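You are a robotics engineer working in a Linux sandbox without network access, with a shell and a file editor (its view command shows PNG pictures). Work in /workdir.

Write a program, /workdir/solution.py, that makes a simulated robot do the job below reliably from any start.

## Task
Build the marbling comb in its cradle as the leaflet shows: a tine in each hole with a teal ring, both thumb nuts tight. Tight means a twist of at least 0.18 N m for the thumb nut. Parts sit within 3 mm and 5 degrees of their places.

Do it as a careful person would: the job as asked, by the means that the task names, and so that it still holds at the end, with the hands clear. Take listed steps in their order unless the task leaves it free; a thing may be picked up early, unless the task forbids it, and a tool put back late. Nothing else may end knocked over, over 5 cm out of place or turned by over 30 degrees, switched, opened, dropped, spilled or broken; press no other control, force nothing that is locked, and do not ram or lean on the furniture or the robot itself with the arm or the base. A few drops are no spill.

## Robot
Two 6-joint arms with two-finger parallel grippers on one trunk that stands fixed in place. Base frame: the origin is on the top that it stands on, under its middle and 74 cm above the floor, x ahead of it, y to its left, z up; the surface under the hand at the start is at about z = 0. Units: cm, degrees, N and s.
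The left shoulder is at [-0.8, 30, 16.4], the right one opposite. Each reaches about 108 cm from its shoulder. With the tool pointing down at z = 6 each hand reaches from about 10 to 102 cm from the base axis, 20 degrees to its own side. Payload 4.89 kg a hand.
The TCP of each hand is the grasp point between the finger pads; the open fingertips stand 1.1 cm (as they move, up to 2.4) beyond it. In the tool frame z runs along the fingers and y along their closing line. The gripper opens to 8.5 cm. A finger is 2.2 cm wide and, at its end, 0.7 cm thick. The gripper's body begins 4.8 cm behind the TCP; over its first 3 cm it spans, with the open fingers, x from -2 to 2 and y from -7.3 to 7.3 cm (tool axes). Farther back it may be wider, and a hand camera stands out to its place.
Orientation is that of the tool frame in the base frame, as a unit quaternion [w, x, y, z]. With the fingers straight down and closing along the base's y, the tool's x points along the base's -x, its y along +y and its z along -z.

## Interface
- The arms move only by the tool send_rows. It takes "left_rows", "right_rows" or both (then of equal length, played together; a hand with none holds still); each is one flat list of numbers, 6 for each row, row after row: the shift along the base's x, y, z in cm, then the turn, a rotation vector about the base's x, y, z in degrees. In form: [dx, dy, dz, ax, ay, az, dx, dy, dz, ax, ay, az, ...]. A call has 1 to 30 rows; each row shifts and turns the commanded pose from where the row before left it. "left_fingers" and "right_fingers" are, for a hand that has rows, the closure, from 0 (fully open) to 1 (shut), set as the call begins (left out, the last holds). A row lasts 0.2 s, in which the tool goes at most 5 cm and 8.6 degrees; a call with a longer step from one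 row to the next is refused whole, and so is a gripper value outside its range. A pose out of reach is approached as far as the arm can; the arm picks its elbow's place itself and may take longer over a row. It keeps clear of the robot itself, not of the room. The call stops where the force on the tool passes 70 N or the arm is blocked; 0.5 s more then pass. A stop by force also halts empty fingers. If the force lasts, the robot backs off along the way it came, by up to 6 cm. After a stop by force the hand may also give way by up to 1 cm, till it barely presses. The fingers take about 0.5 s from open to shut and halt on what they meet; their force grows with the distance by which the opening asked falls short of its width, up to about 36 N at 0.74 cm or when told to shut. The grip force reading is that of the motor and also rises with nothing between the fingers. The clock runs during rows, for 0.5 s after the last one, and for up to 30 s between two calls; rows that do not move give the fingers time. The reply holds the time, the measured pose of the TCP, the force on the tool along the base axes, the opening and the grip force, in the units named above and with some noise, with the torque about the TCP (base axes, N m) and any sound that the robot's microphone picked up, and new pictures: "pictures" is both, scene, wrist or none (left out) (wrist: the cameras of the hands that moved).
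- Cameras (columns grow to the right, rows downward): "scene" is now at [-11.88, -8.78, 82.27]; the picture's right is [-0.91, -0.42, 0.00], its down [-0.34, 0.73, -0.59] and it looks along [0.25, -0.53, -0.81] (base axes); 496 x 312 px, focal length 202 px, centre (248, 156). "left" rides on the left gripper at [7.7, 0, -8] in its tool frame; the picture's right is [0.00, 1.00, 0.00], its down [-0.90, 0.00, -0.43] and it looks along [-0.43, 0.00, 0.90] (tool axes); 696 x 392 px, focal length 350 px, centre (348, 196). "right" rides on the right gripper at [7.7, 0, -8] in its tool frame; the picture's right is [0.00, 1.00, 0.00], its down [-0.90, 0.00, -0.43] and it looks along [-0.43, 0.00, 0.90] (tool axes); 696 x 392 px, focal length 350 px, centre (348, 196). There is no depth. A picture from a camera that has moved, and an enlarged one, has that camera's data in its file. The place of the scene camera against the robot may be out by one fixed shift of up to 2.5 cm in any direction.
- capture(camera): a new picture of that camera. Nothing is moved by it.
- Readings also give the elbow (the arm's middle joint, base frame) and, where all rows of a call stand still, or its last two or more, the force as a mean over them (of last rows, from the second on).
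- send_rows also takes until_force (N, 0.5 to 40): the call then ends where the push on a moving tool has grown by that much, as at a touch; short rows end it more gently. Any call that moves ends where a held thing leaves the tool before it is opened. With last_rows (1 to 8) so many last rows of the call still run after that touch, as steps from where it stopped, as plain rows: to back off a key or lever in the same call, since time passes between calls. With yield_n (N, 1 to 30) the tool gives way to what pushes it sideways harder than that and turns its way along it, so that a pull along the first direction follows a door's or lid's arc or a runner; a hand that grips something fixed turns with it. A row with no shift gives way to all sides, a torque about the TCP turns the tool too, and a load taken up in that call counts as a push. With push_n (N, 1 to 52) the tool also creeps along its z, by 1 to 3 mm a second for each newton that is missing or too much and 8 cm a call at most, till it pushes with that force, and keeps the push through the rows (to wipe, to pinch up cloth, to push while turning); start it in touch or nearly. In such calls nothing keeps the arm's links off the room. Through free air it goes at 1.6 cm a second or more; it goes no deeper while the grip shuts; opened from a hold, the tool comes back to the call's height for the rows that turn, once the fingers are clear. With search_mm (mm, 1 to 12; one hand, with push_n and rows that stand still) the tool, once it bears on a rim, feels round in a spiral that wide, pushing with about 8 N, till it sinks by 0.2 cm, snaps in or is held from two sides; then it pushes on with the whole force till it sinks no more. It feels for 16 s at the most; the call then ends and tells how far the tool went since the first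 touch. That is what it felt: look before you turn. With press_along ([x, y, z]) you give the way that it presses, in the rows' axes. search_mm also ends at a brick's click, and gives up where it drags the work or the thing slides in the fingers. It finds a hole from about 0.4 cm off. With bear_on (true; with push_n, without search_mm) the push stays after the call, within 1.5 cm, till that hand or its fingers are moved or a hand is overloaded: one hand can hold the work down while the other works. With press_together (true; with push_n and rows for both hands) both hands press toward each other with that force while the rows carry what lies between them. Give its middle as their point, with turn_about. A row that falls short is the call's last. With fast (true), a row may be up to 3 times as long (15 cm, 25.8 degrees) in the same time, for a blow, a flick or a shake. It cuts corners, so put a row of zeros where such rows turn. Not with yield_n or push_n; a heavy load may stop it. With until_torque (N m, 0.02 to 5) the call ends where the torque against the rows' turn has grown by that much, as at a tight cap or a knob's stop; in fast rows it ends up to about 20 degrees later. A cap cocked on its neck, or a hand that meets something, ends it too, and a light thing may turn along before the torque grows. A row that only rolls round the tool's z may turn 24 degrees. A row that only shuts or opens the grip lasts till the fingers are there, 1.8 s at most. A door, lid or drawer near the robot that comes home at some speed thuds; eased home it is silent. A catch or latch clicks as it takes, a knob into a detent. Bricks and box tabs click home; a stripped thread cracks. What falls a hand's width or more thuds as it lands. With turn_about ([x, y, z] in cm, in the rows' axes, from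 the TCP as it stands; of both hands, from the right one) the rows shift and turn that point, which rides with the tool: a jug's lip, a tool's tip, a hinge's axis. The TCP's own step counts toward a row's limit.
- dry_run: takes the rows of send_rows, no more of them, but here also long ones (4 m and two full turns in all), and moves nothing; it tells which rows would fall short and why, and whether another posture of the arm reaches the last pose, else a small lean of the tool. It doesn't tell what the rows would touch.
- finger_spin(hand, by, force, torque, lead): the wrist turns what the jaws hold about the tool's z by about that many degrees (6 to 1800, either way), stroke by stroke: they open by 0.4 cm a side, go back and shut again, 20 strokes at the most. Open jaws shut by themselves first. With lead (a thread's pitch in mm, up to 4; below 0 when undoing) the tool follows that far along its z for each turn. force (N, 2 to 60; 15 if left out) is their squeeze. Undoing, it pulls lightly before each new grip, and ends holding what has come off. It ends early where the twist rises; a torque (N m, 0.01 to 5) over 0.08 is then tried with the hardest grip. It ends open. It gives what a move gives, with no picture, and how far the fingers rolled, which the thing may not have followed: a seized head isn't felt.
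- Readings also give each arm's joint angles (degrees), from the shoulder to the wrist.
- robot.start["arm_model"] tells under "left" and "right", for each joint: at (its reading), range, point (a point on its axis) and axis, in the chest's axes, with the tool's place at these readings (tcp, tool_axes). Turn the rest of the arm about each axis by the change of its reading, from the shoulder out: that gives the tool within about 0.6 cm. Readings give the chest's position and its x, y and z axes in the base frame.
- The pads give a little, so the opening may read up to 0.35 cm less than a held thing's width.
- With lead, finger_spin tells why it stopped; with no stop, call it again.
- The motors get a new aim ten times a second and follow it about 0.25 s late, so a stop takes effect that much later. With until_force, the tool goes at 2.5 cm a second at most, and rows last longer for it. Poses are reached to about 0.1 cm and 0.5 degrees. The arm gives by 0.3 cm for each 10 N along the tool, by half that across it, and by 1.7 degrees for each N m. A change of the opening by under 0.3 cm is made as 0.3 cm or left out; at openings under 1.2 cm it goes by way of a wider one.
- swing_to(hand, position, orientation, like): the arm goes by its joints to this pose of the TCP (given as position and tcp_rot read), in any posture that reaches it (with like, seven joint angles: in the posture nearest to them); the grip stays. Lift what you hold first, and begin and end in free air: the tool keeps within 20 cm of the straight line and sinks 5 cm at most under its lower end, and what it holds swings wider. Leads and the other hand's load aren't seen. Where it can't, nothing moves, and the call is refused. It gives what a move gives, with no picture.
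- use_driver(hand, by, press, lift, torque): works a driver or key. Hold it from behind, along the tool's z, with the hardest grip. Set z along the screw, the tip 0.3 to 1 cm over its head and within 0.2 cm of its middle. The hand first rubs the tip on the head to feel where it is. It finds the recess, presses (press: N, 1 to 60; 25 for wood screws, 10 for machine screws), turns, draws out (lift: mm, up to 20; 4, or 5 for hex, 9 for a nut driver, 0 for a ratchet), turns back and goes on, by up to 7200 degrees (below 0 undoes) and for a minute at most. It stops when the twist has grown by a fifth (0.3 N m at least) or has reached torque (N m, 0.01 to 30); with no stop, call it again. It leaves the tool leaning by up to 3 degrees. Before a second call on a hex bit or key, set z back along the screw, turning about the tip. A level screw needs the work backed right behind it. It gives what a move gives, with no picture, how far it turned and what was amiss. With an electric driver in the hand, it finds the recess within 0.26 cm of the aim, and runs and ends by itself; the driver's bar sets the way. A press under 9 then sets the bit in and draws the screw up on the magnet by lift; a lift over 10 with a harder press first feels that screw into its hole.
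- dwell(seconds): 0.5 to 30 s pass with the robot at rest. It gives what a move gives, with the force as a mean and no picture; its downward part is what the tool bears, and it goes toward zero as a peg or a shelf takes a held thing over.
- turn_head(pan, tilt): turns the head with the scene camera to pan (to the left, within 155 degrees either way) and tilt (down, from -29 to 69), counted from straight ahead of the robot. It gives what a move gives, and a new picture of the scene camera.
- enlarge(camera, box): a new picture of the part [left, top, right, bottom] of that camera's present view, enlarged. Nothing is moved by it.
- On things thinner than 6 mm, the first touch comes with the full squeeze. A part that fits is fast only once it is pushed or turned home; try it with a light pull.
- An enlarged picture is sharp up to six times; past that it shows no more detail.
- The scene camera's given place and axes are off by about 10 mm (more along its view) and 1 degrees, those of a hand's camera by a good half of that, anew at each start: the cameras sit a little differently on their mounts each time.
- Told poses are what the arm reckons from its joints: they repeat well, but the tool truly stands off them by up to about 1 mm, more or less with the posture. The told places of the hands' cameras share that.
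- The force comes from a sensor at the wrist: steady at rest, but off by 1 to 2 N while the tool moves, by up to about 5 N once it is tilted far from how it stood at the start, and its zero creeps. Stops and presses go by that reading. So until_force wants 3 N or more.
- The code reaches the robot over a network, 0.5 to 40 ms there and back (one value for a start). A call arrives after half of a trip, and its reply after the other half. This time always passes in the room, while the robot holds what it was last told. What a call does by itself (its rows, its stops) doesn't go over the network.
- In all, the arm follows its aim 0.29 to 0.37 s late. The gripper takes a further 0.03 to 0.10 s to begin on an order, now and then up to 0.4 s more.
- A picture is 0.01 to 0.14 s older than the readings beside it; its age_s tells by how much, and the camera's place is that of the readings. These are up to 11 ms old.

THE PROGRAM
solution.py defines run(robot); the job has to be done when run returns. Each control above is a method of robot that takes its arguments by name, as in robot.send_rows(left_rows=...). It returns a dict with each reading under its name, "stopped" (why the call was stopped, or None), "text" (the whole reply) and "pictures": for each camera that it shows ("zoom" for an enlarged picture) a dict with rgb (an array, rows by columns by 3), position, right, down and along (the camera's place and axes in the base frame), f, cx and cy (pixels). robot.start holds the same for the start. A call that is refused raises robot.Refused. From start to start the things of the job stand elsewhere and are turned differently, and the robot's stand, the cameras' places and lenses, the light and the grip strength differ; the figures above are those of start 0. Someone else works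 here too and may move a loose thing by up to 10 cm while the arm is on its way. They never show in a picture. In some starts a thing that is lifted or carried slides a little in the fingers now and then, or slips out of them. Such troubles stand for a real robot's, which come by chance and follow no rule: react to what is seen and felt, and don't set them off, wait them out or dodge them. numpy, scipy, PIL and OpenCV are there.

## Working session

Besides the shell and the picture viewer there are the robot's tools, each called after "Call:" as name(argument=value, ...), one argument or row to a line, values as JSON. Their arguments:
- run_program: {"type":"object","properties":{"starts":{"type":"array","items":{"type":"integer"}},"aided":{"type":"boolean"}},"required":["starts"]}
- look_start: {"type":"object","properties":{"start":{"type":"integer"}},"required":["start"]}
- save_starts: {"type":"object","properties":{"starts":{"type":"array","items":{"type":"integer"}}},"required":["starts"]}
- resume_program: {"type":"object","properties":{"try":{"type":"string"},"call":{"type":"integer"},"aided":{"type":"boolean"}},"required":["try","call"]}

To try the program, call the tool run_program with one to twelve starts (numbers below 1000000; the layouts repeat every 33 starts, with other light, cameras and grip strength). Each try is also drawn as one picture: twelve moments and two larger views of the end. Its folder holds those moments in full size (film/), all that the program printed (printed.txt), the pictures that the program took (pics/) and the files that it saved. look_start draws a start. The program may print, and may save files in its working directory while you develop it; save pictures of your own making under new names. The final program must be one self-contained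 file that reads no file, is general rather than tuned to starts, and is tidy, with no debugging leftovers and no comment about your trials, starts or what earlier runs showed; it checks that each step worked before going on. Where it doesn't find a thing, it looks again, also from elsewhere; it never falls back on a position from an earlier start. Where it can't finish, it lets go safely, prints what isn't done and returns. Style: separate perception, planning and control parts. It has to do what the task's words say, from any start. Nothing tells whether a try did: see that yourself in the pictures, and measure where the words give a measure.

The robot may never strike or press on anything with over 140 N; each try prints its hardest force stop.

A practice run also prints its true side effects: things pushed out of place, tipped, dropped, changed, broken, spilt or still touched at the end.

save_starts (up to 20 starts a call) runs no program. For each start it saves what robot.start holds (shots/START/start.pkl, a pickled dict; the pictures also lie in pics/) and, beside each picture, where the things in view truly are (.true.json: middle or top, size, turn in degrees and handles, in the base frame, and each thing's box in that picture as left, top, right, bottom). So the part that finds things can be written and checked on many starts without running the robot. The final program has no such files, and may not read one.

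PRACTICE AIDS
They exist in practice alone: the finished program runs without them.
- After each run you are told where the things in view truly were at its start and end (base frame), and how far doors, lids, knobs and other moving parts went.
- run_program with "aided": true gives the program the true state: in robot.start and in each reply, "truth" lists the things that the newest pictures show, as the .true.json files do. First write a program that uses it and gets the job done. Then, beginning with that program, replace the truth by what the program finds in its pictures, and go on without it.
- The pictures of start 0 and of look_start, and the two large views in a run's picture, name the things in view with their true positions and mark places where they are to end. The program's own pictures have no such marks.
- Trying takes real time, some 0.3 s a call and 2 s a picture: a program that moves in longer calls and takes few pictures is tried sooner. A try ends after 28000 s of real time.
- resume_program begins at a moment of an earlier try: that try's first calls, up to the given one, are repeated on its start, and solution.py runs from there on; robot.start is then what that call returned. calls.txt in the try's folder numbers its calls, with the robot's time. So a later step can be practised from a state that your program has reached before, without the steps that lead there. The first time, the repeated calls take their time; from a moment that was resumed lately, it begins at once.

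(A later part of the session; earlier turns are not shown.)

```bash
cd /workdir/dev; cat parts/50_planning.py
```

```text
# =============================================================================
# Planning
# =============================================================================

# Room is told in four figures: what the robot's own limits leave, the gap from the arm to the things,
# the gap from the held part to the things, and the height of hand and part over the travel floor.
CLOSE = np.array([0.0, 0.12, -np.inf, -np.inf])
TRAVEL = np.array([1.5, 2.0, 2.0, 0.0])
AMPLE = 6.0  # more room than this is not told apart
LOW_FLOOR, HIGH_FLOOR = 7.0, 29.0  # over the job's loose things, and over whatever else may stand about
SWING = np.array([1.0, 1.0, 0.7, 0.5, 0.45, 0.25])  # about how far the hand goes for a degree of each joint
TUCKED = np.array([[0, -15, 100, 85, 90, 0], [0, -40, 110, 70, 90, 0]], float)
CORNER_LEANS, CORNER_BITE = np.array([24.0, 34, 44]), 0.52  # and how far under a lying head's middle the pads reach
HOVER = 2.0  # a held part is aimed from this far over its seat
STAND_OFF = 9.0  # the empty hand comes and goes along its own axis, and looks from this far back
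STOP_OVER_COST = 8.0
LANDINGS = flat(0, np.array([-0.3, 0.3]), np.array([5, -5]))  # how far off a part may come to lie on the table
MIDDLE = np.array([34.0, 0.0, 0.0])  # where both arms reach with ease
DRAG, DRAG_LEANS = 4.5, (0, 30, 45, 60, 70)  # how far a tine is drawn along under the fingertips, and how they lean
STEP = 7.5  # a nut is turned by whole numbers of this angle
STROKES = (30, 37.5, FACE, 2 * FACE, 3 * FACE, 4 * FACE)  # whole faces keep the pads flat on the nut


@dataclass
class Rig:
    """An arm as it is to move: its opening, its hold on a part, and that part's pose in the tool frame."""

    side: str
    opening: float
    hold: Hold = None
    held: np.ndarray = None

    @property
    def kind(self):
        return self.hold.kind


@dataclass
class Move:
    """One carry: which hand takes the part, how (the tool's pose in the part's frame), and where to."""

    cost: float
    side: str
    hold: Hold
    grip: np.ndarray
    seat: Seat


@dataclass
class Drag:
    """The shut fingers of a hand bear on a tine at that pose of the tool, and go that way."""

    cost: float
    side: str
    tool: np.ndarray
    way: np.ndarray


@dataclass
class Stroke:
    """How a nut is turned: which hand, its pose from the nut's foot at the stroke's start, and how far it turns."""

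    cost: float
    side: str
    grip: np.ndarray
    arc: float


@cache
def grips(hold, to_carry=True):
    """The tool's poses, in a part's frame, that make this hold, and what each costs.

    A round part is carried to its seat only so that the camera sees past it, the bar rather so that
    the camera sees one of its holes.  A tine can also be held by the very corner of the pads, which
    leaves the fingers clear of the table as it lies.
    """
    kind = hold.kind
    leans = [lean for lean in hold.leans if lean > -15 or kind.period or not (hold.usual and to_carry)]
    lean, offset, aside, yaw = grid(leans, hold.offsets, hold.asides, (0,) if hold.usual else (0, 180))
    slant, low_corner = np.radians(np.abs(lean)), np.interp(np.abs(lean), [0, 20, 45], [1.1, 0.6, 0.3])
    tips = shift(np.sign(lean) * (1.1 * np.cos(slant) - low_corner), 0, hold.lowest + 1.1 * np.sin(slant))
    poses = inverse(hold.lie) @ flat(offset, aside, yaw) @ tips @ tool_axes(0, lean)
    costs = (lean / np.where((lean < 0) & hold.usual, 16, 25)) ** 2 + 0.3 * np.abs(offset) + 5 * np.abs(aside)
    if kind is TINE and hold.usual:
        slant = np.radians(90 - LYING_TILT - CORNER_LEANS)
        tips = shift(1.1 - CORNER_BITE / 2 / np.sin(slant), 0, CORNER_BITE / 2 / np.cos(slant))
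        poses = np.concatenate([poses, shift(z=HEAD) @ tool_axes(0, CORNER_LEANS) @ tips])
        costs = np.concatenate([costs, 2 + ((CORNER_LEANS - 34) / 20) ** 2])
    poses = poses @ shift(z=-finger_reach(hold.width))
    if kind is BAR and hold.usual:
        _, y, z = carry(inverse(poses @ CAMERA), [(-STUD_X - 0.5, 0, BAR_TOP)])[:, 0].T
        costs += 2.5 * (-y > 0.53 * z)
    centres, radii = hand_shape(hold.opening)[4:].moved(poses).spheres()
    clear = np.min([box.distance(centres) - radii for box in kind.boxes], (0, 2)) > 0.2
    return poses[clear], costs[clear]


def turns(kind):
    """The turns about its upright that leave a part as it is."""
    return turn(z=np.arange(0, 360, kind.period or 15))


def swing(start, end):
    return norm((end - start) * SWING)


class Planner:
    """Chooses postures and routes from what is known of the robot and the table."""

    def __init__(self, body, world):
        self.body, self.world, self.rest, self.known = body, world, {}, {}
        self.failed = []  # parts, and moves that did not work out with them

    def idle(self, side):
        """The posture of the other arm while this one works."""
        return self.rest.get(OTHER[side], self.body.joints(OTHER[side]))

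    def room(self, rig, joints, idle=None):
        """The four figures of room for each posture; idle is the other arm's posture, if not the present one."""
        joints = np.asarray(joints, float)
        room = np.full(joints.shape[:-1] + (4,), -np.inf)
        arm, other = ARMS[rig.side], OTHER[rig.side]
        able = arm.slack(np.nan_to_num(joints)) > -1
        if not able.any():
            return room
        joints, idle = joints[able], self.body.joints(other) if idle is None else idle
        tool, links = arm.pose(joints), arm.links(joints)
        idle_tool, idle_opening = ARMS[other].pose(idle), self.body.opening(other)
        hand = hand_keep_out(rig.opening).moved(tool)
        beside = HEAD_COLUMN + ARMS[other].links(idle)
        rest_of_robot = beside + hand_keep_out(idle_opening).moved(idle_tool)
        limits = [arm.slack(joints), (hand + links[arm.WRIST]).gaps(links[arm.ROOT]).min(-1) - KEEP_OUT,
                  (hand + links[arm.MOVING]).gaps(rest_of_robot).min(-1) - KEEP_OUT]
        hand = hand_shape(rig.opening).moved(tool)
        limits.append(10 * (self.gap(links[arm.SHOULDERS]) - 0.15))
        arm_gap = np.minimum(self.gap(hand), self.gap(links[arm.OUTER]) - 0.8)
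        load_gap, height = np.full(len(joints), AMPLE), self.height(hand)
        if rig.hold:
            load = rig.kind.rods.moved(tool @ np.broadcast_to(rig.held, able.shape + (4, 4))[able])
            robot = links[arm.ROOT] + beside + hand_shape(idle_opening).moved(idle_tool)
            limits.append(2 * (load.gaps(robot).min(-1) - 0.3))
            load_gap, height = self.gap(load), np.minimum(height, self.height(load))
        room[able] = np.stack([np.min(limits, 0), arm_gap, load_gap, height], -1)
        return room

    def gap(self, rods):
        """The least gap from the rods to the table and the things on it."""
        centres, radii = rods.spheres()
        gaps = np.minimum(centres[..., 2] - radii, AMPLE)
        for thing in self.world.things:
            near = norm(centres - thing.middle()) < radii + 1.3 * thing.kind.size + AMPLE
            points, sizes = centres[near], np.broadcast_to(radii, near.shape)[near]
            if len(points):
                gaps[near] = np.min([gaps[near]] + [box.distance(points) - sizes for box in thing.boxes()], 0)
        return gaps.min(-1)

    def height(self, rods):
        """How far the rods stay over the travel floor, which is low only round the job's things."""
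        ends, radii = np.concatenate([rods.a, rods.b], -2), np.tile(rods.radius, 2)
        away = np.full(ends.shape[:-1], np.inf)
        for thing in self.world.things if self.rest else ():
            if thing.kind is not LEAFLET:
                away = np.minimum(away, norm((ends - thing.middle())[..., :2]) - thing.kind.size)
        return (ends[..., 2] - radii - np.interp(away, [16, 30], [LOW_FLOOR, HIGH_FLOOR])).min(-1)

    # ---- routes ----

    def route(self, rig, goal):
        """Postures that lead from the present one to the goal in straight legs of the joints, or None."""
        arm = ARMS[rig.side]
        ends = np.stack([self.body.joints(rig.side), goal])
        ends_room = np.maximum(self.room(rig, ends), -20)

        def passable(joints):
            easing = ends_room - 0.1 + 0.12 * swing(joints[:, None], ends)[..., None]
            return (self.room(rig, joints) >= np.minimum(easing.min(1), TRAVEL)).all(-1)

        def leg_is_free(start, end):
            return passable(np.linspace(start, end, int(swing(start, end) / 1.5) + 3)[1:-1]).all()

        if leg_is_free(*ends):
            return [goal]
        line = arm.pose(np.linspace(*ends, 5))
        outward = unit((origin(line) - arm.foot) * [1, 1, 0])
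        stops = [arm.joints(shift(*(out * outward + up * UP).T) @ line)
                 for out, up in ((0, 4), (0, 10), (0, 22), (7, 4), (12, 12), (-10, 10), (-20, 22))]
        headings = np.concatenate([ends[:, 0], np.arange(ends[:, 0].min() - 30, ends[:, 0].max() + 31, 30)])
        heading, posture, roll = grid(headings, range(len(TUCKED)), ends[:, 5])
        stops.append(TUCKED[posture] + np.outer(heading, np.eye(6)[0]) + np.outer(roll, np.eye(6)[5]))
        stops = np.concatenate(stops)
        stops = np.concatenate([ends, stops[(self.room(rig, stops) >= TRAVEL).all(-1)]])
        lengths, checked = swing(stops[:, None], stops) + 8, set()
        lengths[0, 1] = 0
        for _ in range(250):
            before, way = dijkstra(lengths, indices=0, return_predecessors=True)[1], [1]
            if before[1] < 0:
                break
            while way[0]:
                way.insert(0, before[way[0]])
            for leg in zip(way, way[1:]):
                if leg not in checked and not leg_is_free(*stops[list(leg)]):
                    lengths[leg] = 0
                    break
                checked.add(leg)
            else:
                return list(stops[way[1:]])
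        return None

    def choose_rests(self):
        """For each arm, the folded posture in which it is least in the other one's way."""
        places = np.concatenate([carry(self.world.all(CRADLE)[0].pose, dots([-10, -5, 0, 5, 10], [0], 12))]
                                + [[thing.middle() + 6 * UP] for thing in self.world.things if thing.kind.holds])
        place, yaw, lean = grid(range(len(places)), np.arange(0, 360, 45), (0, 25))
        chosen = {}
        for side, arm in ARMS.items():
            working = ARMS[OTHER[side]]
            joints = working.joints(shift(*places[place].T) @ tool_axes(yaw, lean))
            joints = joints[working.slack(np.nan_to_num(joints)) > 0]
            busy = working.links(joints)[arm.MOVING] + hand_keep_out(4).moved(working.pose(joints))
            rests = TUCKED[0] + np.outer(np.arange(-165, 166, 15), np.eye(6)[0])
            room = self.room(Rig(side, FULL_OPENING), rests, TUCKED[0] - [90, 0, 0, 0, 0, 0])
            rests = rests[(room >= TRAVEL).all(-1)]
            gaps = [np.minimum(busy.gaps(arm.links(rest) + hand_keep_out(4).moved(arm.pose(rest))).min(-1), 6).sum()
                    for rest in rests]
            chosen[side] = rests[np.argmax(np.array(gaps) / max(len(joints), 1) - 0.0005 * np.abs(rests[:, 0]))]
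        self.rest = chosen

    def sweep(self, side):
        """The headings between which the arm's shoulder can turn from its rest without meeting a thing."""
        arm, headings = ARMS[side], np.arange(-180.0, 181, 2)
        links = arm.links(TUCKED[0] + np.outer(headings, np.eye(6)[0]))
        barred, rest = headings[self.gap(links[arm.SHOULDERS]) < 0.3], self.rest[side][0]
        return barred[barred < rest].max(initial=-180) - 3, barred[barred > rest].min(initial=180) + 3

    # ---- viewpoints ----

    def viewpoints(self, sides, points, weights, distance, unlike=()):
        """Hands and postures whose camera sees the most of the weighted points, the best first.

        Postures in which the camera stands or is turned as in one of the unlike views count less.
        """
        aims, left = [], weights.copy()
        while len(aims) < 10 and left.max() > 0.05 * weights.max():
            aims.append(points[left.argmax()])
            left[norm(points - aims[-1]) < 0.3 * distance] = 0
        aims.append(np.average(points, axis=0, weights=weights))
        aim, yaw, slope = grid(range(len(aims)), np.arange(0, 360, 30), (0, 18, 36))
        axes = (tool_axes(yaw, slope - 25.5) @ CAMERA)[:, :3, :3]
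        tools = frame(axes, np.array(aims)[aim] - distance * axes[:, :, 2]) @ inverse(CAMERA)
        screens, choices = [box for thing in self.world.things for box in thing.boxes()
                            if thing.kind is LEAFLET or box.distance(points).min() > 0.1], []
        for side in sides:
            arm, other, idle = ARMS[side], ARMS[OTHER[side]], self.idle(side)
            rig, joints = Rig(side, self.body.opening(side)), arm.joints(tools)
            low, high = self.sweep(side) if self.rest else (-180, 180)
            fine = ((self.room(rig, joints, idle) >= TRAVEL + [0.5, 0.5, 0, 0]).all(-1)
                    & (joints[:, 0] > low) & (joints[:, 0] < high))
            joints, poses = joints[fine], tools[fine]
            in_tool = carry(inverse(poses), points)
            x, y, z = np.moveaxis(carry(inverse(CAMERA), in_tool), -1, 0)
            seen = (np.abs(x) < 0.88 * z) & (np.abs(y) < 0.48 * z) & (norm(vec(x, y, z)) < 1.5 * distance)
            for box in finger_boxes(rig.opening):
                seen &= ~box.blocks(origin(CAMERA), in_tool)
            worth = 1 / (1 + swing(self.body.joints(side), joints) / 400)
            for view in unlike:
                change = step_between(view.told, poses @ CAMERA)
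                worth *= np.clip(norm(change[:, 3:]) / 110, 0.05, 1)
                worth *= np.clip(norm(change[:, :3]) / distance * 2, 0.2, 1)
            in_the_way = HEAD_COLUMN + other.links(idle, arm.VISIBLE) + hand_shape(4)[8:].moved(other.pose(idle))
            for k in np.argsort(-(seen @ weights) * worth)[:50]:
                links = in_the_way + arm.links(joints[k], arm.VISIBLE)[arm.ROOT]
                clear = ~hidden(origin(poses[k] @ CAMERA), points[seen[k]], screens, links)
                choices.append((weights[seen[k]] @ clear * worth[k], side, joints[k]))
        return [choice[1:] for choice in sorted(choices, key=lambda choice: -choice[0]) if choice[0] > 0]

    # ---- carries ----

    def strain(self, side, hold, tools, held, rise, stand_off=STAND_OFF):
        """What it costs to work at each pose of the tool; infinite where it cannot be done.

        The empty hand needs its stand-off behind the pose, the loaded one a rise above it.
        """
        arm, idle, (low, high) = ARMS[side], self.idle(side), self.sweep(side)
        joints = arm.joints(np.stack([tools, tools @ shift(z=-stand_off), shift(z=rise) @ tools]))
        with np.errstate(invalid="ignore"):
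            fine = ((swing(joints[:1], joints) < 45) & (joints[..., 0] > low) & (joints[..., 0] < high)).all(0)
        room = np.full(tools.shape[:-2] + (4,), np.inf)
        for stage, loaded in zip(joints, (False, False, True)):
            load = (hold, np.broadcast_to(held, tools.shape)[fine]) if loaded else ()
            room[fine] = np.minimum(room[fine], self.room(Rig(side, hold.opening, *load), stage[fine], idle))
            fine &= (room >= CLOSE).all(-1)
        cost = 6 * np.clip(1 - room[..., 0] / 3.2, 0, 1) ** 2 + 2 * np.clip(1 - room[..., 1] / 0.6, 0, 1) ** 2
        return np.where(fine, cost, np.inf)

    def ways(self, side, hold, pose, rise):
        """What it costs to hold a part at that pose, for each of the hold's grips and the part's turns."""
        key = (side, hold, rise, np.array([pose] + [thing.pose for thing in self.world.things]).tobytes())
            tools = grips(hold)[0][:, None]
            self.known[key] = self.strain(side, hold, pose @ turns(hold.kind) @ tools, inverse(tools), rise)

    def takes(self, part, side, hold):
        with self.world.supposing(without=[part]):
            return self.ways(side, hold, part.pose, lift_for(part)) + grips(hold)[1][:, None]

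    def can_take(self, part, holds=None):
        return any(np.isfinite(self.takes(part, side, hold)).any()
                   for hold, side in product(holds or part.kind.holds[:1], SIDES))

    def in_reach(self, point):
        """Whether a hand gets to the table at that point with its fingers about upright, so with reach to spare."""
        tools = shift(*point[:2], 3) @ tool_axes(*grid(np.arange(0, 360, 15), (0, 25)))
        for side, arm in ARMS.items():
            joints, (low, high) = np.nan_to_num(arm.joints(tools)), self.sweep(side)
            if ((arm.slack(joints) > 0) & (joints[:, 0] > low) & (joints[:, 0] < high)).any():
                return True
        return False

    def moves(self, part, seat, holds=None):
        """The carries that take the part straight to the seat, the best first; by the usual hold if none is given."""
        moves = []
        for side, hold in product(SIDES, holds or part.kind.holds[:1]):
            takes, tools = self.takes(part, side, hold), turns(part.kind) @ grips(hold)[0][:, None]
            if not np.isfinite(takes).any():
                continue
            with self.world.supposing(without=[part]):
                puts = np.min([self.ways(side, hold, shift(z=fall) @ seat.pose, seat.depth + HOVER) + fall / 2
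                               for fall in seat.falls], 0)
            reach = swing(self.body.joints(side), ARMS[side].joints(part.pose @ tools))
            totals = takes + np.nan_to_num(reach) / 250 + puts.min(1)[:, None] + seat.cost
            for tried, failed in self.failed:
                if (tried, failed.side, failed.hold) == (part, side, hold):
                    totals += 1.5 * (norm(step_between(failed.grip, tools)[..., 3:]) < 25)
            moves += [Move(totals[g, t], side, hold, tools[g, t], seat) for g, t in np.argwhere(np.isfinite(totals))]
        return sorted(moves, key=lambda move: move.cost)

    def cost(self, part, seat):
        return min([move.cost for move in self.moves(part, seat)[:1]], default=np.inf)

    def table_seats(self, part, near, lies=None):
        """Places on the table, near that point, where the part can be left: at rest, or in one of these lies."""
        kind, bare = part.kind, self.world.bare
        middles = bare[(bare[:, :2] % 2 == 0).all(1)]
        place, heading = grid(range(len(middles)), kind.headings(15 if kind.period else 30))
        lies = [kind.rest] if lies is None else lies
        poses, rods = flat(*middles[place, :2].T, heading), kind.rods.moved(lies[0])
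        ends = np.concatenate([rods.a, rods.b])
        patch = dots(*(np.arange(axis.min() - 1.5, axis.max() + 1.6) for axis in ends.T[:2]), 0)
        poses = poses[np.isin(np.round(carry(poses, patch)) @ [1000, 1, 0], bare @ [1000, 1, 0]).mean(1) > 0.95]
        centres, radii = rods.moved(poses).spheres()
        gaps = np.min([(box.distance(centres) - radii).min(-1) for box in self.world.boxes(but=[part])], 0)
        costs = np.interp(gaps, [1.3, 3.5, 6.0], [6.0, 1.5, 0.0])
        variety = np.random.default_rng(0).exponential(12, len(poses))
        ranks = norm((origin(poses) - near)[:, :2]) + 4 * costs + variety
        best = [k for k in np.argsort(ranks) if gaps[k] > 1.3][:70]
        return [Seat(None, poses[k] @ lie, 0.0, (0.0, 0.2, 0.45), costs[k]) for k, lie in zip(best, cycle(lies))]

    def stop_overs(self, part, seats, built=(), holds=None):
        """Carries to places from which the part can go on to each of the seats, once those parts are built in."""
        kind, found, ahead = part.kind, [], origin(seats[0].pose)
        stops = [seat for holder in self.world.all(HOLDER) if kind is TINE and not holds
                 for seat in holder_seats(holder) if not self.world.occupant(seat)]
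        for count, stop in enumerate(stops + self.table_seats(part, ahead + 20 * unit(MIDDLE - ahead))):
            if moves := self.moves(part, stop, holds)[:2]:
                landings = [stop.local] if stop.base else stop.local @ inverse(kind.rest) @ LANDINGS @ kind.rest
                with self.world.supposing(without=[part]), self.world.supposing_built(built):
                    onward = max(self.cost(Thing(kind, local, stop.base), seat) for seat in seats for local in landings)
                    onward += 0 if self.in_reach(kind.middle(stop.pose)) else STOP_OVER_COST
                found += [replace(move, cost=move.cost + onward) for move in moves if np.isfinite(onward)]
            if found and min(move.cost for move in found) < 3 + 4 * (kind is TINE) + 0.2 * count:
                break
        return sorted(found, key=lambda move: move.cost)

    def rescues(self, part, seats, built=()):
        """Carries that lay a fallen part where it can be taken as usual, or else turn it halfway up."""
        holds = part.kind.holds[1:]
        if part.base is not None:
            return []
        moves = self.stop_overs(part, seats, built, holds)
        if not moves and len(part.kind.halfway):
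            moves = [move for stop in self.table_seats(part, MIDDLE, part.kind.halfway)
                     for move in self.moves(part, stop, holds)[:2]]
        return sorted(moves, key=lambda move: move.cost)

    def blockers(self, part):
        """The fewest of the loose things beside a part that have to go before a hand can get at it."""
        centres = part.kind.rods.moved(part.pose).spheres()[0]
        near = [thing for thing in self.world.things if thing.kind.holds and thing.base is None
                and thing is not part and min(box.distance(centres).min() for box in thing.boxes()) < 8]
        for things in chain.from_iterable(combinations(near, count) for count in (1, 2, 3)):
            with self.world.supposing(without=things):
                if self.can_take(part, part.kind.holds):
                    return things
        return ()

    def drags(self, tine):
        """Ways to draw a fallen tine toward the open, the best first; the fingertips reach a little beyond it."""
        place, beyond, above, heading, lean, flip = grid((1.0, 2.2, 3.4, HEAD), (0.45, 1.0), (0.25, 0.55, 0.9),
                                                         np.arange(0, 360, 20), DRAG_LEANS, (0, 180))
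        ways, corner = origin(turn(z=heading) @ shift(x=-DRAG)), shift(x=np.where(lean, -1.1, 1.1))
        tools = (shift(*carry(tine.pose, vec(0, 0, place)).T) @ turn(z=heading) @ shift(beyond, 0, above)
                 @ tool_axes(0, lean) @ corner @ turn(z=flip) @ shift(z=-finger_reach(0)))
        centres, boxes = tine.kind.rods.moved(tine.pose).spheres()[0], self.world.boxes(but=[tine])
        now, soon, then = (np.min([box.distance(centres + share * ways[:, None]).min(-1) for box in boxes], 0)
                           for share in (0, 0.3, 1))
        gains = np.minimum(then, 4) - np.minimum(now, 4) + 0.25 * ways @ unit(MIDDLE - tine.middle())
        costs = 3 * (DRAG - gains) + 2 * (1 - beyond) + np.abs(place - 3.4) / 1.5 + lean / 30 + above
        useful, shut, drags = (gains > 0.8) & (soon > now - 0.15), replace(tine.kind.holds[0], opening=0.0), []
        tools, ways, costs = tools[useful], ways[useful], costs[useful]
        for side in SIDES if useful.any() else ():
            totals = costs + sum(self.strain(side, shut, poses, inverse(tools) @ tine.pose, 0.0)
                                 for poses in (tools, shift(*ways.T) @ tools)) / 2
            drags += [Drag(totals[k], side, tools[k], ways[k]) for k in np.flatnonzero(np.isfinite(totals))]
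        return sorted(drags, key=lambda drag: drag.cost)

    def options(self, part, seat, patience):
        """Carries that bring the part on toward the seat: straight ones up to that cost, stop-overs, the rest."""
        straight = self.moves(part, seat)
        yield from [move for move in straight if move.cost < patience][:10]
        yield from self.stop_overs(part, [seat])[:8]
        yield from [move for move in straight if move.cost >= patience][:10]
        yield from self.rescues(part, [seat])[:10]

    def pairs(self, parts, seats):
        """Which part is to go to which seat, as part and seat; the easiest first."""
        with self.world.supposing(without=[part for part in parts if part.kind is TINE]):
            costs = np.array([[min(self.cost(part, seat), 3 * STOP_OVER_COST) for seat in seats] for part in parts])
        pairs = [(parts[p], seats[s]) for p, s in zip(*linear_sum_assignment(costs))]
        return sorted(pairs, key=lambda pair: (min(self.cost(*pair), 3 * STOP_OVER_COST), not self.can_take(pair[0])))

    def puts(self, rig, seat):
        """How the held part can be turned in the seat, and from what height it is let go; the best first."""
        turned, fall = grid(range(len(turns(rig.kind))), seat.falls)
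        turned = turns(rig.kind)[turned]
        tools = shift(z=fall) @ seat.pose @ turned @ inverse(rig.held)
        costs = (self.strain(rig.side, rig.hold, tools, rig.held, seat.depth + HOVER) + fall
                 + np.nan_to_num(swing(self.body.joints(rig.side), ARMS[rig.side].joints(tools))) / 250)
        return [(turned[k], fall[k]) for k in np.argsort(costs) if np.isfinite(costs[k])]

    def strokes(self, seat):
        """Ways to turn a nut clockwise on that stud, the best first."""
        (holds, costs), strokes = grips(NUT.holds[0], to_carry=False), []
        down = shift(*origin(seat.pose) + (NUT_DOWN - seat.local[2, 3]) * UP)
        axes, held = turn(z=-np.arange(0, 360, STEP)) @ holds[:, None], inverse(holds[:, None])
        for side in SIDES:
            with self.world.supposing(without=[self.world.occupant(seat)]):
                turning, coming = (self.strain(side, NUT.holds[0], down @ axes, held, NUT_CATCH, back)
                                   for back in (0.0, STAND_OFF))
            joints = ARMS[side].joints(down @ axes)
            smooth = np.nan_to_num(swing(joints, np.roll(joints, 1, 1)), nan=99) < 15
            worst = turning
            for count, arc in enumerate(np.arange(STEP, STROKES[-1] + 1, STEP), 1):
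                worst = np.maximum(worst, np.roll(np.where(smooth, turning, np.inf), -count, 1))
                totals = (np.maximum(worst, np.roll(coming, -(count // 2), 1)) + 0.3 * costs[:, None]
                          + 300 / arc + 2 * (arc < FACE))
                strokes += [Stroke(totals[g, t], side, axes[g, t], arc) for g, t in enumerate(totals.argmin(1))
                            if arc in STROKES and np.isfinite(totals[g, t])]
        return sorted(strokes, key=lambda stroke: stroke.cost)


def lift_for(part):
    """How far a part has to be raised to be clear of where it sits."""
    least = 3.0 if part.base is None else SHANK + 1.5 if part.kind is TINE else 4.0
    return max(LOW_FLOOR + 0.5 - part.pose[2, 3], least)
```

```bash
cd /workdir/dev; cat parts/60_control.py parts/20_robot.py
```

```text
# =============================================================================
# Control
# =============================================================================

ROW_SHIFT, ROW_TURN, CALL_ROWS = 4.6, 8.0, 30


class Body:
    """The robot: its latest readings, its cameras, and the moves that it is given."""

    def __init__(self, robot):
        self.robot, self.state = robot, dict(robot.start)
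        self.mounts = {side: np.zeros(6) for side in SIDES}  # how far each camera sits off its told place

    def call(self, control, **arguments):
        try:
            reply = getattr(self.robot, control)(**arguments)
        except self.robot.Refused as refusal:
            raise Failure(f"{control} was refused: {refusal}") from refusal
        self.state.update(reply)
        return reply

    # ---- readings ----

    def pose(self, side):
        axes = Rotation.from_quat(np.roll(self.state[side + "_tcp_rot"], -1)).as_matrix()
        return frame(axes, self.state[side + "_position"])

    def joints(self, side):
        return np.delete(np.array(self.state[side + "_joint angles"], float), 2)

    def opening(self, side):
        return self.state[side + "_opening"]

    def holds(self, side, hold):
        return (abs(self.opening(side) - hold.width + 0.05) < min(0.35, 0.6 * hold.width)
                and self.state[side + "_grip_force"] > 6)

    def wrench(self, side):
        """Force on the tool, and torque about the TCP."""
        return np.array(self.state[side + "_ft_force"], float), np.array(self.state[side + "_ft_torque"], float)

    # ---- cameras ----

    def view(self, side, picture, whole=None):
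        arm, other = ARMS[side], OTHER[side]
        links = (HEAD_COLUMN + arm.links(self.joints(side), arm.VISIBLE)[arm.ROOT]
                 + ARMS[other].links(self.joints(other), arm.VISIBLE)
                 + hand_shape(self.opening(other)).moved(self.pose(other)))
        fingers = [box.moved(self.pose(side)) for box in finger_boxes(self.opening(side))]
        picture = dict(picture, position=origin(self.pose(side) @ CAMERA))  # so that pictures and moves agree
        return View(side, picture, self.mounts[side], fingers, links, whole)

    def look(self, side):
        return self.view(side, self.call("capture", camera=side)["pictures"][side])

    def magnify(self, side, whole, points):
        """An enlarged picture of the part of the whole view that holds the points."""
        pixels = np.clip(whole.project(points), 0, whole.size)
        size = whole.size * np.clip((np.ptp(pixels, axis=0) / whole.size).max() + 0.03, 0.25, 1)
        corner = np.clip((pixels.min(0) + pixels.max(0) - size) / 2, 0, whole.size - size)
        box = [int(value) for value in (*corner, *(corner + size))]
        return self.view(side, self.call("enlarge", camera=side, box=box)["pictures"]["zoom"], whole)

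    # ---- moves ----

    def rows(self, side, poses, start=None):
        return step_between(np.concatenate([[self.pose(side) if start is None else start], poses[:-1]]), poses)

    def follow(self, side, poses, opening=None, start=None, **options):
        """Takes the tool through the poses, one for each row; tells whether it was stopped.

        The rows lead on from where the tool is, or from the start that it was last sent to.
        """
        rows = self.rows(side, np.asarray(poses), start)
        if opening is not None:
            options[side + "_fingers"] = float(np.clip(1 - opening / FULL_OPENING, 0, 1))
        for first in range(0, len(rows), CALL_ROWS):
            options[side + "_rows"] = rows[first:first + CALL_ROWS].ravel().tolist()
            stopped = self.call("send_rows", **options)["stopped"]
            if stopped and "left the tool" in stopped and not opening:
                raise Dropped(f"the part slipped from the {side} hand")
            if stopped:
                return True
        return False

    def set_fingers(self, side, opening):
        self.follow(side, [self.pose(side)], opening)

    def open_to(self, side, opening):
        """Sets the empty fingers; a small change is made by way of a wider opening, or it would be left out."""
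        off = abs(self.opening(side) - opening)
        for width in (opening, ) if off > 0.4 else (opening + 1, opening) if off > 0.15 else ():
            self.set_fingers(side, width)

    def glide(self, side, goal, pace=1.0, **options):
        """A straight move at that share of the top speed; tells whether it was stopped."""
        start = self.pose(side)
        return self.follow(side, between(start, goal, eased(effort(step_between(start, goal)) / pace)), **options)

    def settle(self, side, goal, within=0.04):
        """Takes out what is left between the tool and the goal."""
        for _ in range(3):
            left = step_between(self.pose(side), goal)
            if norm(left[:3]) < within and norm(left[3:]) < 6 * within:
                return
            self.glide(side, goal, 0.5)
        if norm(left[:3]) > 0.5 or norm(left[3:]) > 2:
            raise Failure(f"the {side} hand falls short of its aim")

    def lower(self, side, goal, entry, touch):
        """Goes straight down to the goal or a touch, creeping at the end and at that height over it.

        Gives how far the tool stays short.
        """
        heights = [self.pose(side)[2, 3] - goal[2, 3]]
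        while heights[-1] > 0:
            creep = heights[-1] < 0.5 or -0.5 < heights[-1] - entry < 0.6
            heights.append(max(0.0, heights[-1] - (0.1 if creep else 0.3)))
        self.follow(side, shift(z=heights[1:] or [0.0]) @ goal, until_force=touch)
        return self.pose(side)[2, 3] - goal[2, 3]

    def route_poses(self, side, route):
        arm, poses = ARMS[side], []
        for start, end in zip([self.joints(side)] + route, route):
            fine = np.linspace(start, end, 100)
            along = arm.pose(fine)
            spent = np.concatenate([[0], np.cumsum(effort(step_between(along[:-1], along[1:])) + 1e-6)])
            shares = np.interp(eased(spent[-1]) * spent[-1], spent, np.linspace(0, 1, len(fine)))
            poses.append(arm.pose(start + shares[:, None] * (end - start)))
        return np.concatenate(poses)

    def travel(self, side, route, opening=None):
        poses = self.route_poses(side, route)
        if self.follow(side, np.concatenate([poses, poses[-1:]]), opening):
            raise Failure(f"the {side} arm was stopped on its way")
        if swing(self.joints(side), route[-1]) > 8:
            raise Failure(f"the {side} arm did not arrive")

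    def can_follow(self, side, route, then=()):
        """Asks the robot whether it could go along the route, and from there straight through further poses."""
        poses = self.route_poses(side, route)
        picks = np.linspace(len(poses) - 1, 0, min(len(poses), CALL_ROWS - len(then)))[::-1]
        rows = self.rows(side, np.array([*poses[np.round(picks).astype(int)], *then]))
        try:
            return "every row is in reach" in self.call("dry_run", **{side + "_rows": rows.ravel().tolist()})["text"]
        except Failure:
            return False


class Crank:
    """A hand at a nut, that turns about the nut's axis and follows its thread; angles grow clockwise."""

    def __init__(self, body, stroke, nut, centre):
        self.body, self.side, self.grip, self.arc = body, stroke.side, stroke.grip, stroke.arc
        self.nut, self.centre, self.angle, self.shut = nut, centre, stroke.arc / 2, False
        self.idle = np.polynomial.Polynomial([0.0])

    def tool(self, angle):
        return shift(*self.centre, self.nut.pose[2, 3]) @ turn(z=-angle) @ self.grip

    def turn_to(self, angle):
        start, pace = self.angle, 0.6 if self.shut else 1.0
        angles = start + (angle - start) * eased(abs(angle - start) / ROW_TURN / pace)
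        sinking = np.minimum(PITCH * (angles - start) / 360, self.nut.local[2, 3] - NUT_DOWN) * self.shut
        try:
            if self.body.follow(self.side, shift(z=-sinking) @ self.tool(angles), start=self.tool(start)):
                raise Failure("the hand was stopped as it turned about the nut")
        except Dropped:  # the nut resists so much that the pads have slid off it
            angle = (90 - yaw_of(self.body.pose(self.side) @ inverse(self.grip))) % 360 - 90
        self.angle, self.nut.local = angle, shift(z=-sinking[-1]) @ self.nut.local

    def take_hold(self, angle=0.0):
        self.let_go()
        self.turn_to(angle)
        self.body.settle(self.side, self.tool(angle), 0.12)
        self.shut = True
        self.body.set_fingers(self.side, 0)
        if not self.body.holds(self.side, NUT.holds[0]):
            raise Failure("the fingers missed the nut")

    def let_go(self):
        if self.shut:
            self.body.set_fingers(self.side, NUT.holds[0].opening)
            self.shut = False

    def twist(self):
        """The torque about the nut's axis that the wrist feels."""
        force, torque = self.body.wrench(self.side)
        lever = (origin(self.body.pose(self.side)) - vec(*self.centre, 0)) / 100
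        return torque[2] + np.cross(lever, force)[2] - self.idle(self.angle)

    def steps(self, angle, size):
        """Turns to the angle in steps, or till the pads begin to slide off; yields the twist at rest after each."""
        for angle in np.linspace(self.angle, angle, round(abs(angle - self.angle) / size) + 1)[1:]:
            self.turn_to(angle)
            yield self.twist()
            if self.shut and not self.body.holds(self.side, NUT.holds[0]):
                return

    def tare(self, arc):
        """Learns what the wrist's sensor reads along that arc with the fingers open."""
        self.let_go()
        self.turn_to(0)
        readings = [(self.angle, twist) for end in (arc, 0) for twist in self.steps(end, STEP)]
        self.idle = np.polynomial.Polynomial.fit(*np.transpose(readings), 2)
        print("   idle", np.round(readings, 2)[:, 1])


def effort(steps):
    """How many rows each step takes at the top speed."""
    return np.maximum(norm(steps[..., :3]) / ROW_SHIFT, norm(steps[..., 3:]) / ROW_TURN)


def eased(rows):
    """How far along a move of that many full rows each row ends, if it starts and stops gently."""
    for count in range(1, int(rows) + 6):
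        order = np.arange(count)
        sizes = np.minimum(1, np.minimum(0.5 * (order + 1), 0.3 * (count - order)))
        if sizes.sum() >= rows:
            break
    return np.cumsum(sizes) / sizes.sum()


# =============================================================================
# Robot model
# =============================================================================

SIDES = ("left", "right")
OTHER = {"left": "right", "right": "left"}
FULL_OPENING = 8.5
CAMERA = frame(np.array([[0, -0.902, -0.431], [1, 0, 0], [0, -0.431, 0.902]]), [7.7, 0, -8])
HEAD_COLUMN = Capsules.of([((0, 0, 0), (0, 0, 4.7), 4.5), ((-7, 0, 9), (4, 0, 9), 1.5),
                           ((0, 0, 10), (-14, 0, 70), 1.0), ((-4, 0, 10), (-14.5, 0, 70), 1.5),
                           ((-13, 0, 76), (-13, 0, 84), 10.0)])
KEEP_OUT = 1.0  # the robot's own control holds its links this far apart, or up to 1.2 more


def finger_reach(opening):
    """How far the fingertips stand beyond the TCP."""
    return float(np.interp(opening, [0, 1.3, 2.5, 4.25, 6.5, 8.5], [2.42, 2.45, 2.39, 2.24, 1.8, 1.12]))


def finger_boxes(opening):
    """The fingers and the links behind them, in the tool frame."""
    tip, side = finger_reach(opening), opening / 2
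    return [box for s in (-1, 1) for box in (
        Box.standing(2.2, 0.75, tip - 4.0, tip, y=s * (side + 0.375)),
        Box.standing(2.2, 1.6, tip - 6.0, tip - 1.8, y=s * (side + 0.8)),
        Box.standing(3.9, 5.6, -9.0, tip - 5.0, y=s * (side / 2 + 3.2)))]


def hand_shape(opening):
    """The hand at its true size, in the tool frame: the four fingertip rods first."""
    tip, side = finger_reach(opening), opening / 2
    span = 4.6 + 0.12 * opening
    rods = [((x, s * (side + 0.37), tip - 0.37), (x, s * (side + 0.37), tip - 2.4), 0.42)
            for s in (-1, 1) for x in (-0.73, 0.73)]
    for s in (-1, 1):
        rods += [((0, s * (side + 0.7), tip - 2.8), (0, s * (side + 1.4), tip - 5.2), 1.2),
                 ((0, s * (side + 1.4), tip - 5.8), (0, s * span, -6.5), 1.9)]
    rods += [((0, -span, -7.5), (0, span, -7.5), 2.0), ((0, 0, -9.6), (0, 0, -14), 5.4),
             ((7.9, -1, -10), (7.9, 1, -10), 2.6)]
    return Capsules.of(rods)


def hand_keep_out(opening):
    """The hand as the robot's own control keeps it clear of the robot."""
    span, side, tip = 4.1 + 0.24 * opening, opening / 2, finger_reach(opening) - 1.6
    return Capsules.of([((0, 0, -14), (0, 0, -9.9), 4.3), ((0, -span, -6.2), (0, span, -6.2), 1.2),
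                        ((0, side + 1, -4), (0, side, tip), 0.7), ((0, -side - 1, -4), (0, -side, tip), 0.7),
                        ((7.9, 0, -10.5), (7.9, 0, -10.5), 1.2)])


class Arm:
    """Kinematics and shape of one arm, elbow up and wrist over the hand.

    The left arm mirrors the right one, so both are reckoned as a right arm.
    """

    SHOULDER = np.array([6.0, -42.0, 16.4])
    UPPER, FORE, OFFSET, LINK, HAND = 42.5, 39.2, 13.4, 10.0, 24.2
    LOWEST = np.array([-170.0, -95, 2, -66, -170, -175])
    HIGHEST = np.array([170.0, 112, 164, 273, 170, 175])
    # Links: foot, column, shoulder, its bulge, upper arm, elbow, forearm and three at the wrist.
    SOLID = np.array([9.5, 6.3, 7.3, 7.8, 5.0, 6.9, 3.8, 5.4, 3.9, 4.3])  # radii at which they bump into things
    VISIBLE = np.array([7.6, 6.0, 6.0, 5.0, 5.0, 6.0, 4.0, 4.2, 4.2, 4.2])
    ROOT, MOVING, WRIST, SHOULDERS, OUTER = slice(0, 5), slice(2, None), slice(7, None), slice(2, 4), slice(4, None)

    def __init__(self, side):
        self.mirror = np.array([1.0, 1.0 if side == "right" else -1.0, 1.0])
        self.foot = self.SHOULDER * self.mirror * [1, 1, 0]

    @staticmethod
    def _axes(heading, pitch):
        """Directions aside from the arm's plane, and forward and down in it."""
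        ahead, aside = vec(np.cos(heading), np.sin(heading), 0), vec(-np.sin(heading), np.cos(heading), 0)
        cos, sin = np.cos(pitch)[..., None], np.sin(pitch)[..., None]
        return aside, cos * ahead - sin * UP, -sin * ahead - cos * UP

    def _chain(self, joints):
        q = np.radians(np.moveaxis(np.asarray(joints, float), -1, 0))
        elbow = self.SHOULDER - self.UPPER * self._axes(q[0], q[1])[2]
        wrist = elbow - self.FORE * self._axes(q[0], q[1] + q[2])[2]
        aside, forward, down = self._axes(q[0], q[1] + q[2] - q[3])
        cos5, sin5, cos6, sin6 = (f(a)[..., None] for a in q[4:] for f in (np.cos, np.sin))
        z = sin5 * down + cos5 * aside
        x = sin6 * (sin5 * aside - cos5 * down) - cos6 * forward
        return elbow, wrist, aside, forward, x, z

    def pose(self, joints):
        _, wrist, aside, forward, x, z = self._chain(joints)
        place = wrist + self.OFFSET * aside + self.LINK * forward + self.HAND * z
        x, z = x * self.mirror, z * self.mirror
        return frame(np.stack([x, np.cross(z, x), z], -1), place * self.mirror)

    def joints(self, pose):
        """The joint angles for a pose of the TCP; not-a-number where it is out of reach."""
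        x, z = pose[..., :3, 0] * self.mirror, pose[..., :3, 2] * self.mirror
        reach = origin(pose) * self.mirror - self.HAND * z - self.SHOULDER
        with np.errstate(invalid="ignore", divide="ignore"):
            heading = np.arctan2(reach[..., 1], reach[..., 0]) - np.arcsin(self.OFFSET / norm(reach[..., :2]))
            heading = (heading + np.pi) % (2 * np.pi) - np.pi
            aside, ahead, _ = self._axes(heading, np.zeros_like(heading))
            pitch = np.arctan2(-dot(z, ahead), -z[..., 2])
            _, forward, down = self._axes(heading, pitch)
            q5 = np.arccos(np.clip(dot(z, aside), -1, 1))
            q6 = np.arctan2(dot(x, aside) * np.sin(q5) - dot(x, down) * np.cos(q5), -dot(x, forward))
            wrist = reach - self.LINK * forward
            out, up = dot(wrist, ahead), wrist[..., 2]
            q3 = np.arccos((out ** 2 + up ** 2 - self.UPPER ** 2 - self.FORE ** 2) / (2 * self.UPPER * self.FORE))
            q2 = np.arctan2(out, up) - np.arctan2(self.FORE * np.sin(q3), self.UPPER + self.FORE * np.cos(q3))
        return np.degrees(np.stack([heading, q2, q3, q2 + q3 - pitch, q5, q6], -1))

    def links(self, joints, radii=SOLID):
        elbow, wrist, aside, forward, _, z = self._chain(joints)
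        shoulder, turning = self.SHOULDER, wrist + self.OFFSET * aside
        hand, root, along = turning + self.LINK * forward, shoulder + 13.8 * aside, unit(elbow - shoulder)
        ends = [(shoulder - 16.4 * UP, shoulder - 12.6 * UP), (shoulder - 16 * UP, shoulder + 1.5 * UP),
                (shoulder + 3.8 * aside, shoulder + 15.8 * aside), (root - along, root + 3 * along),
                (root, elbow + 13.8 * aside),
                (elbow + 2.7 * aside, elbow + 16 * aside), (elbow + 0.7 * aside, wrist + 0.7 * aside),
                (wrist - 1.3 * aside, wrist + 12.7 * aside), (turning - forward, hand + forward),
                (hand - 1.8 * z, hand + 8.2 * z)]
        return Capsules.of([(a * self.mirror, b * self.mirror, r) for (a, b), r in zip(ends, radii)])

    def slack(self, joints):
        """About how many cm the arm stands from its joint stops and singular postures."""
        _, wrist, _, forward, _, _ = self._chain(joints)
        out = dot(wrist + self.LINK * forward - self.SHOULDER, self._axes(np.radians(joints[..., 0]), np.zeros(()))[1])
        stops = np.minimum(joints - self.LOWEST, self.HIGHEST - joints).min(-1)
        return np.min([(stops - 1.5) / 1.5, (joints[..., 2] - 14) / 5, (60 - np.abs(joints[..., 4] - 90)) / 4,
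                       (out - 7) / 2], 0)


ARMS = {side: Arm(side) for side in SIDES}


def tool_axes(yaw, lean):
    """Fingers down, the camera facing along yaw; then leant so that the fingers point that way."""
    return turn(z=yaw) @ turn(y=180 - np.asarray(lean, float))
```

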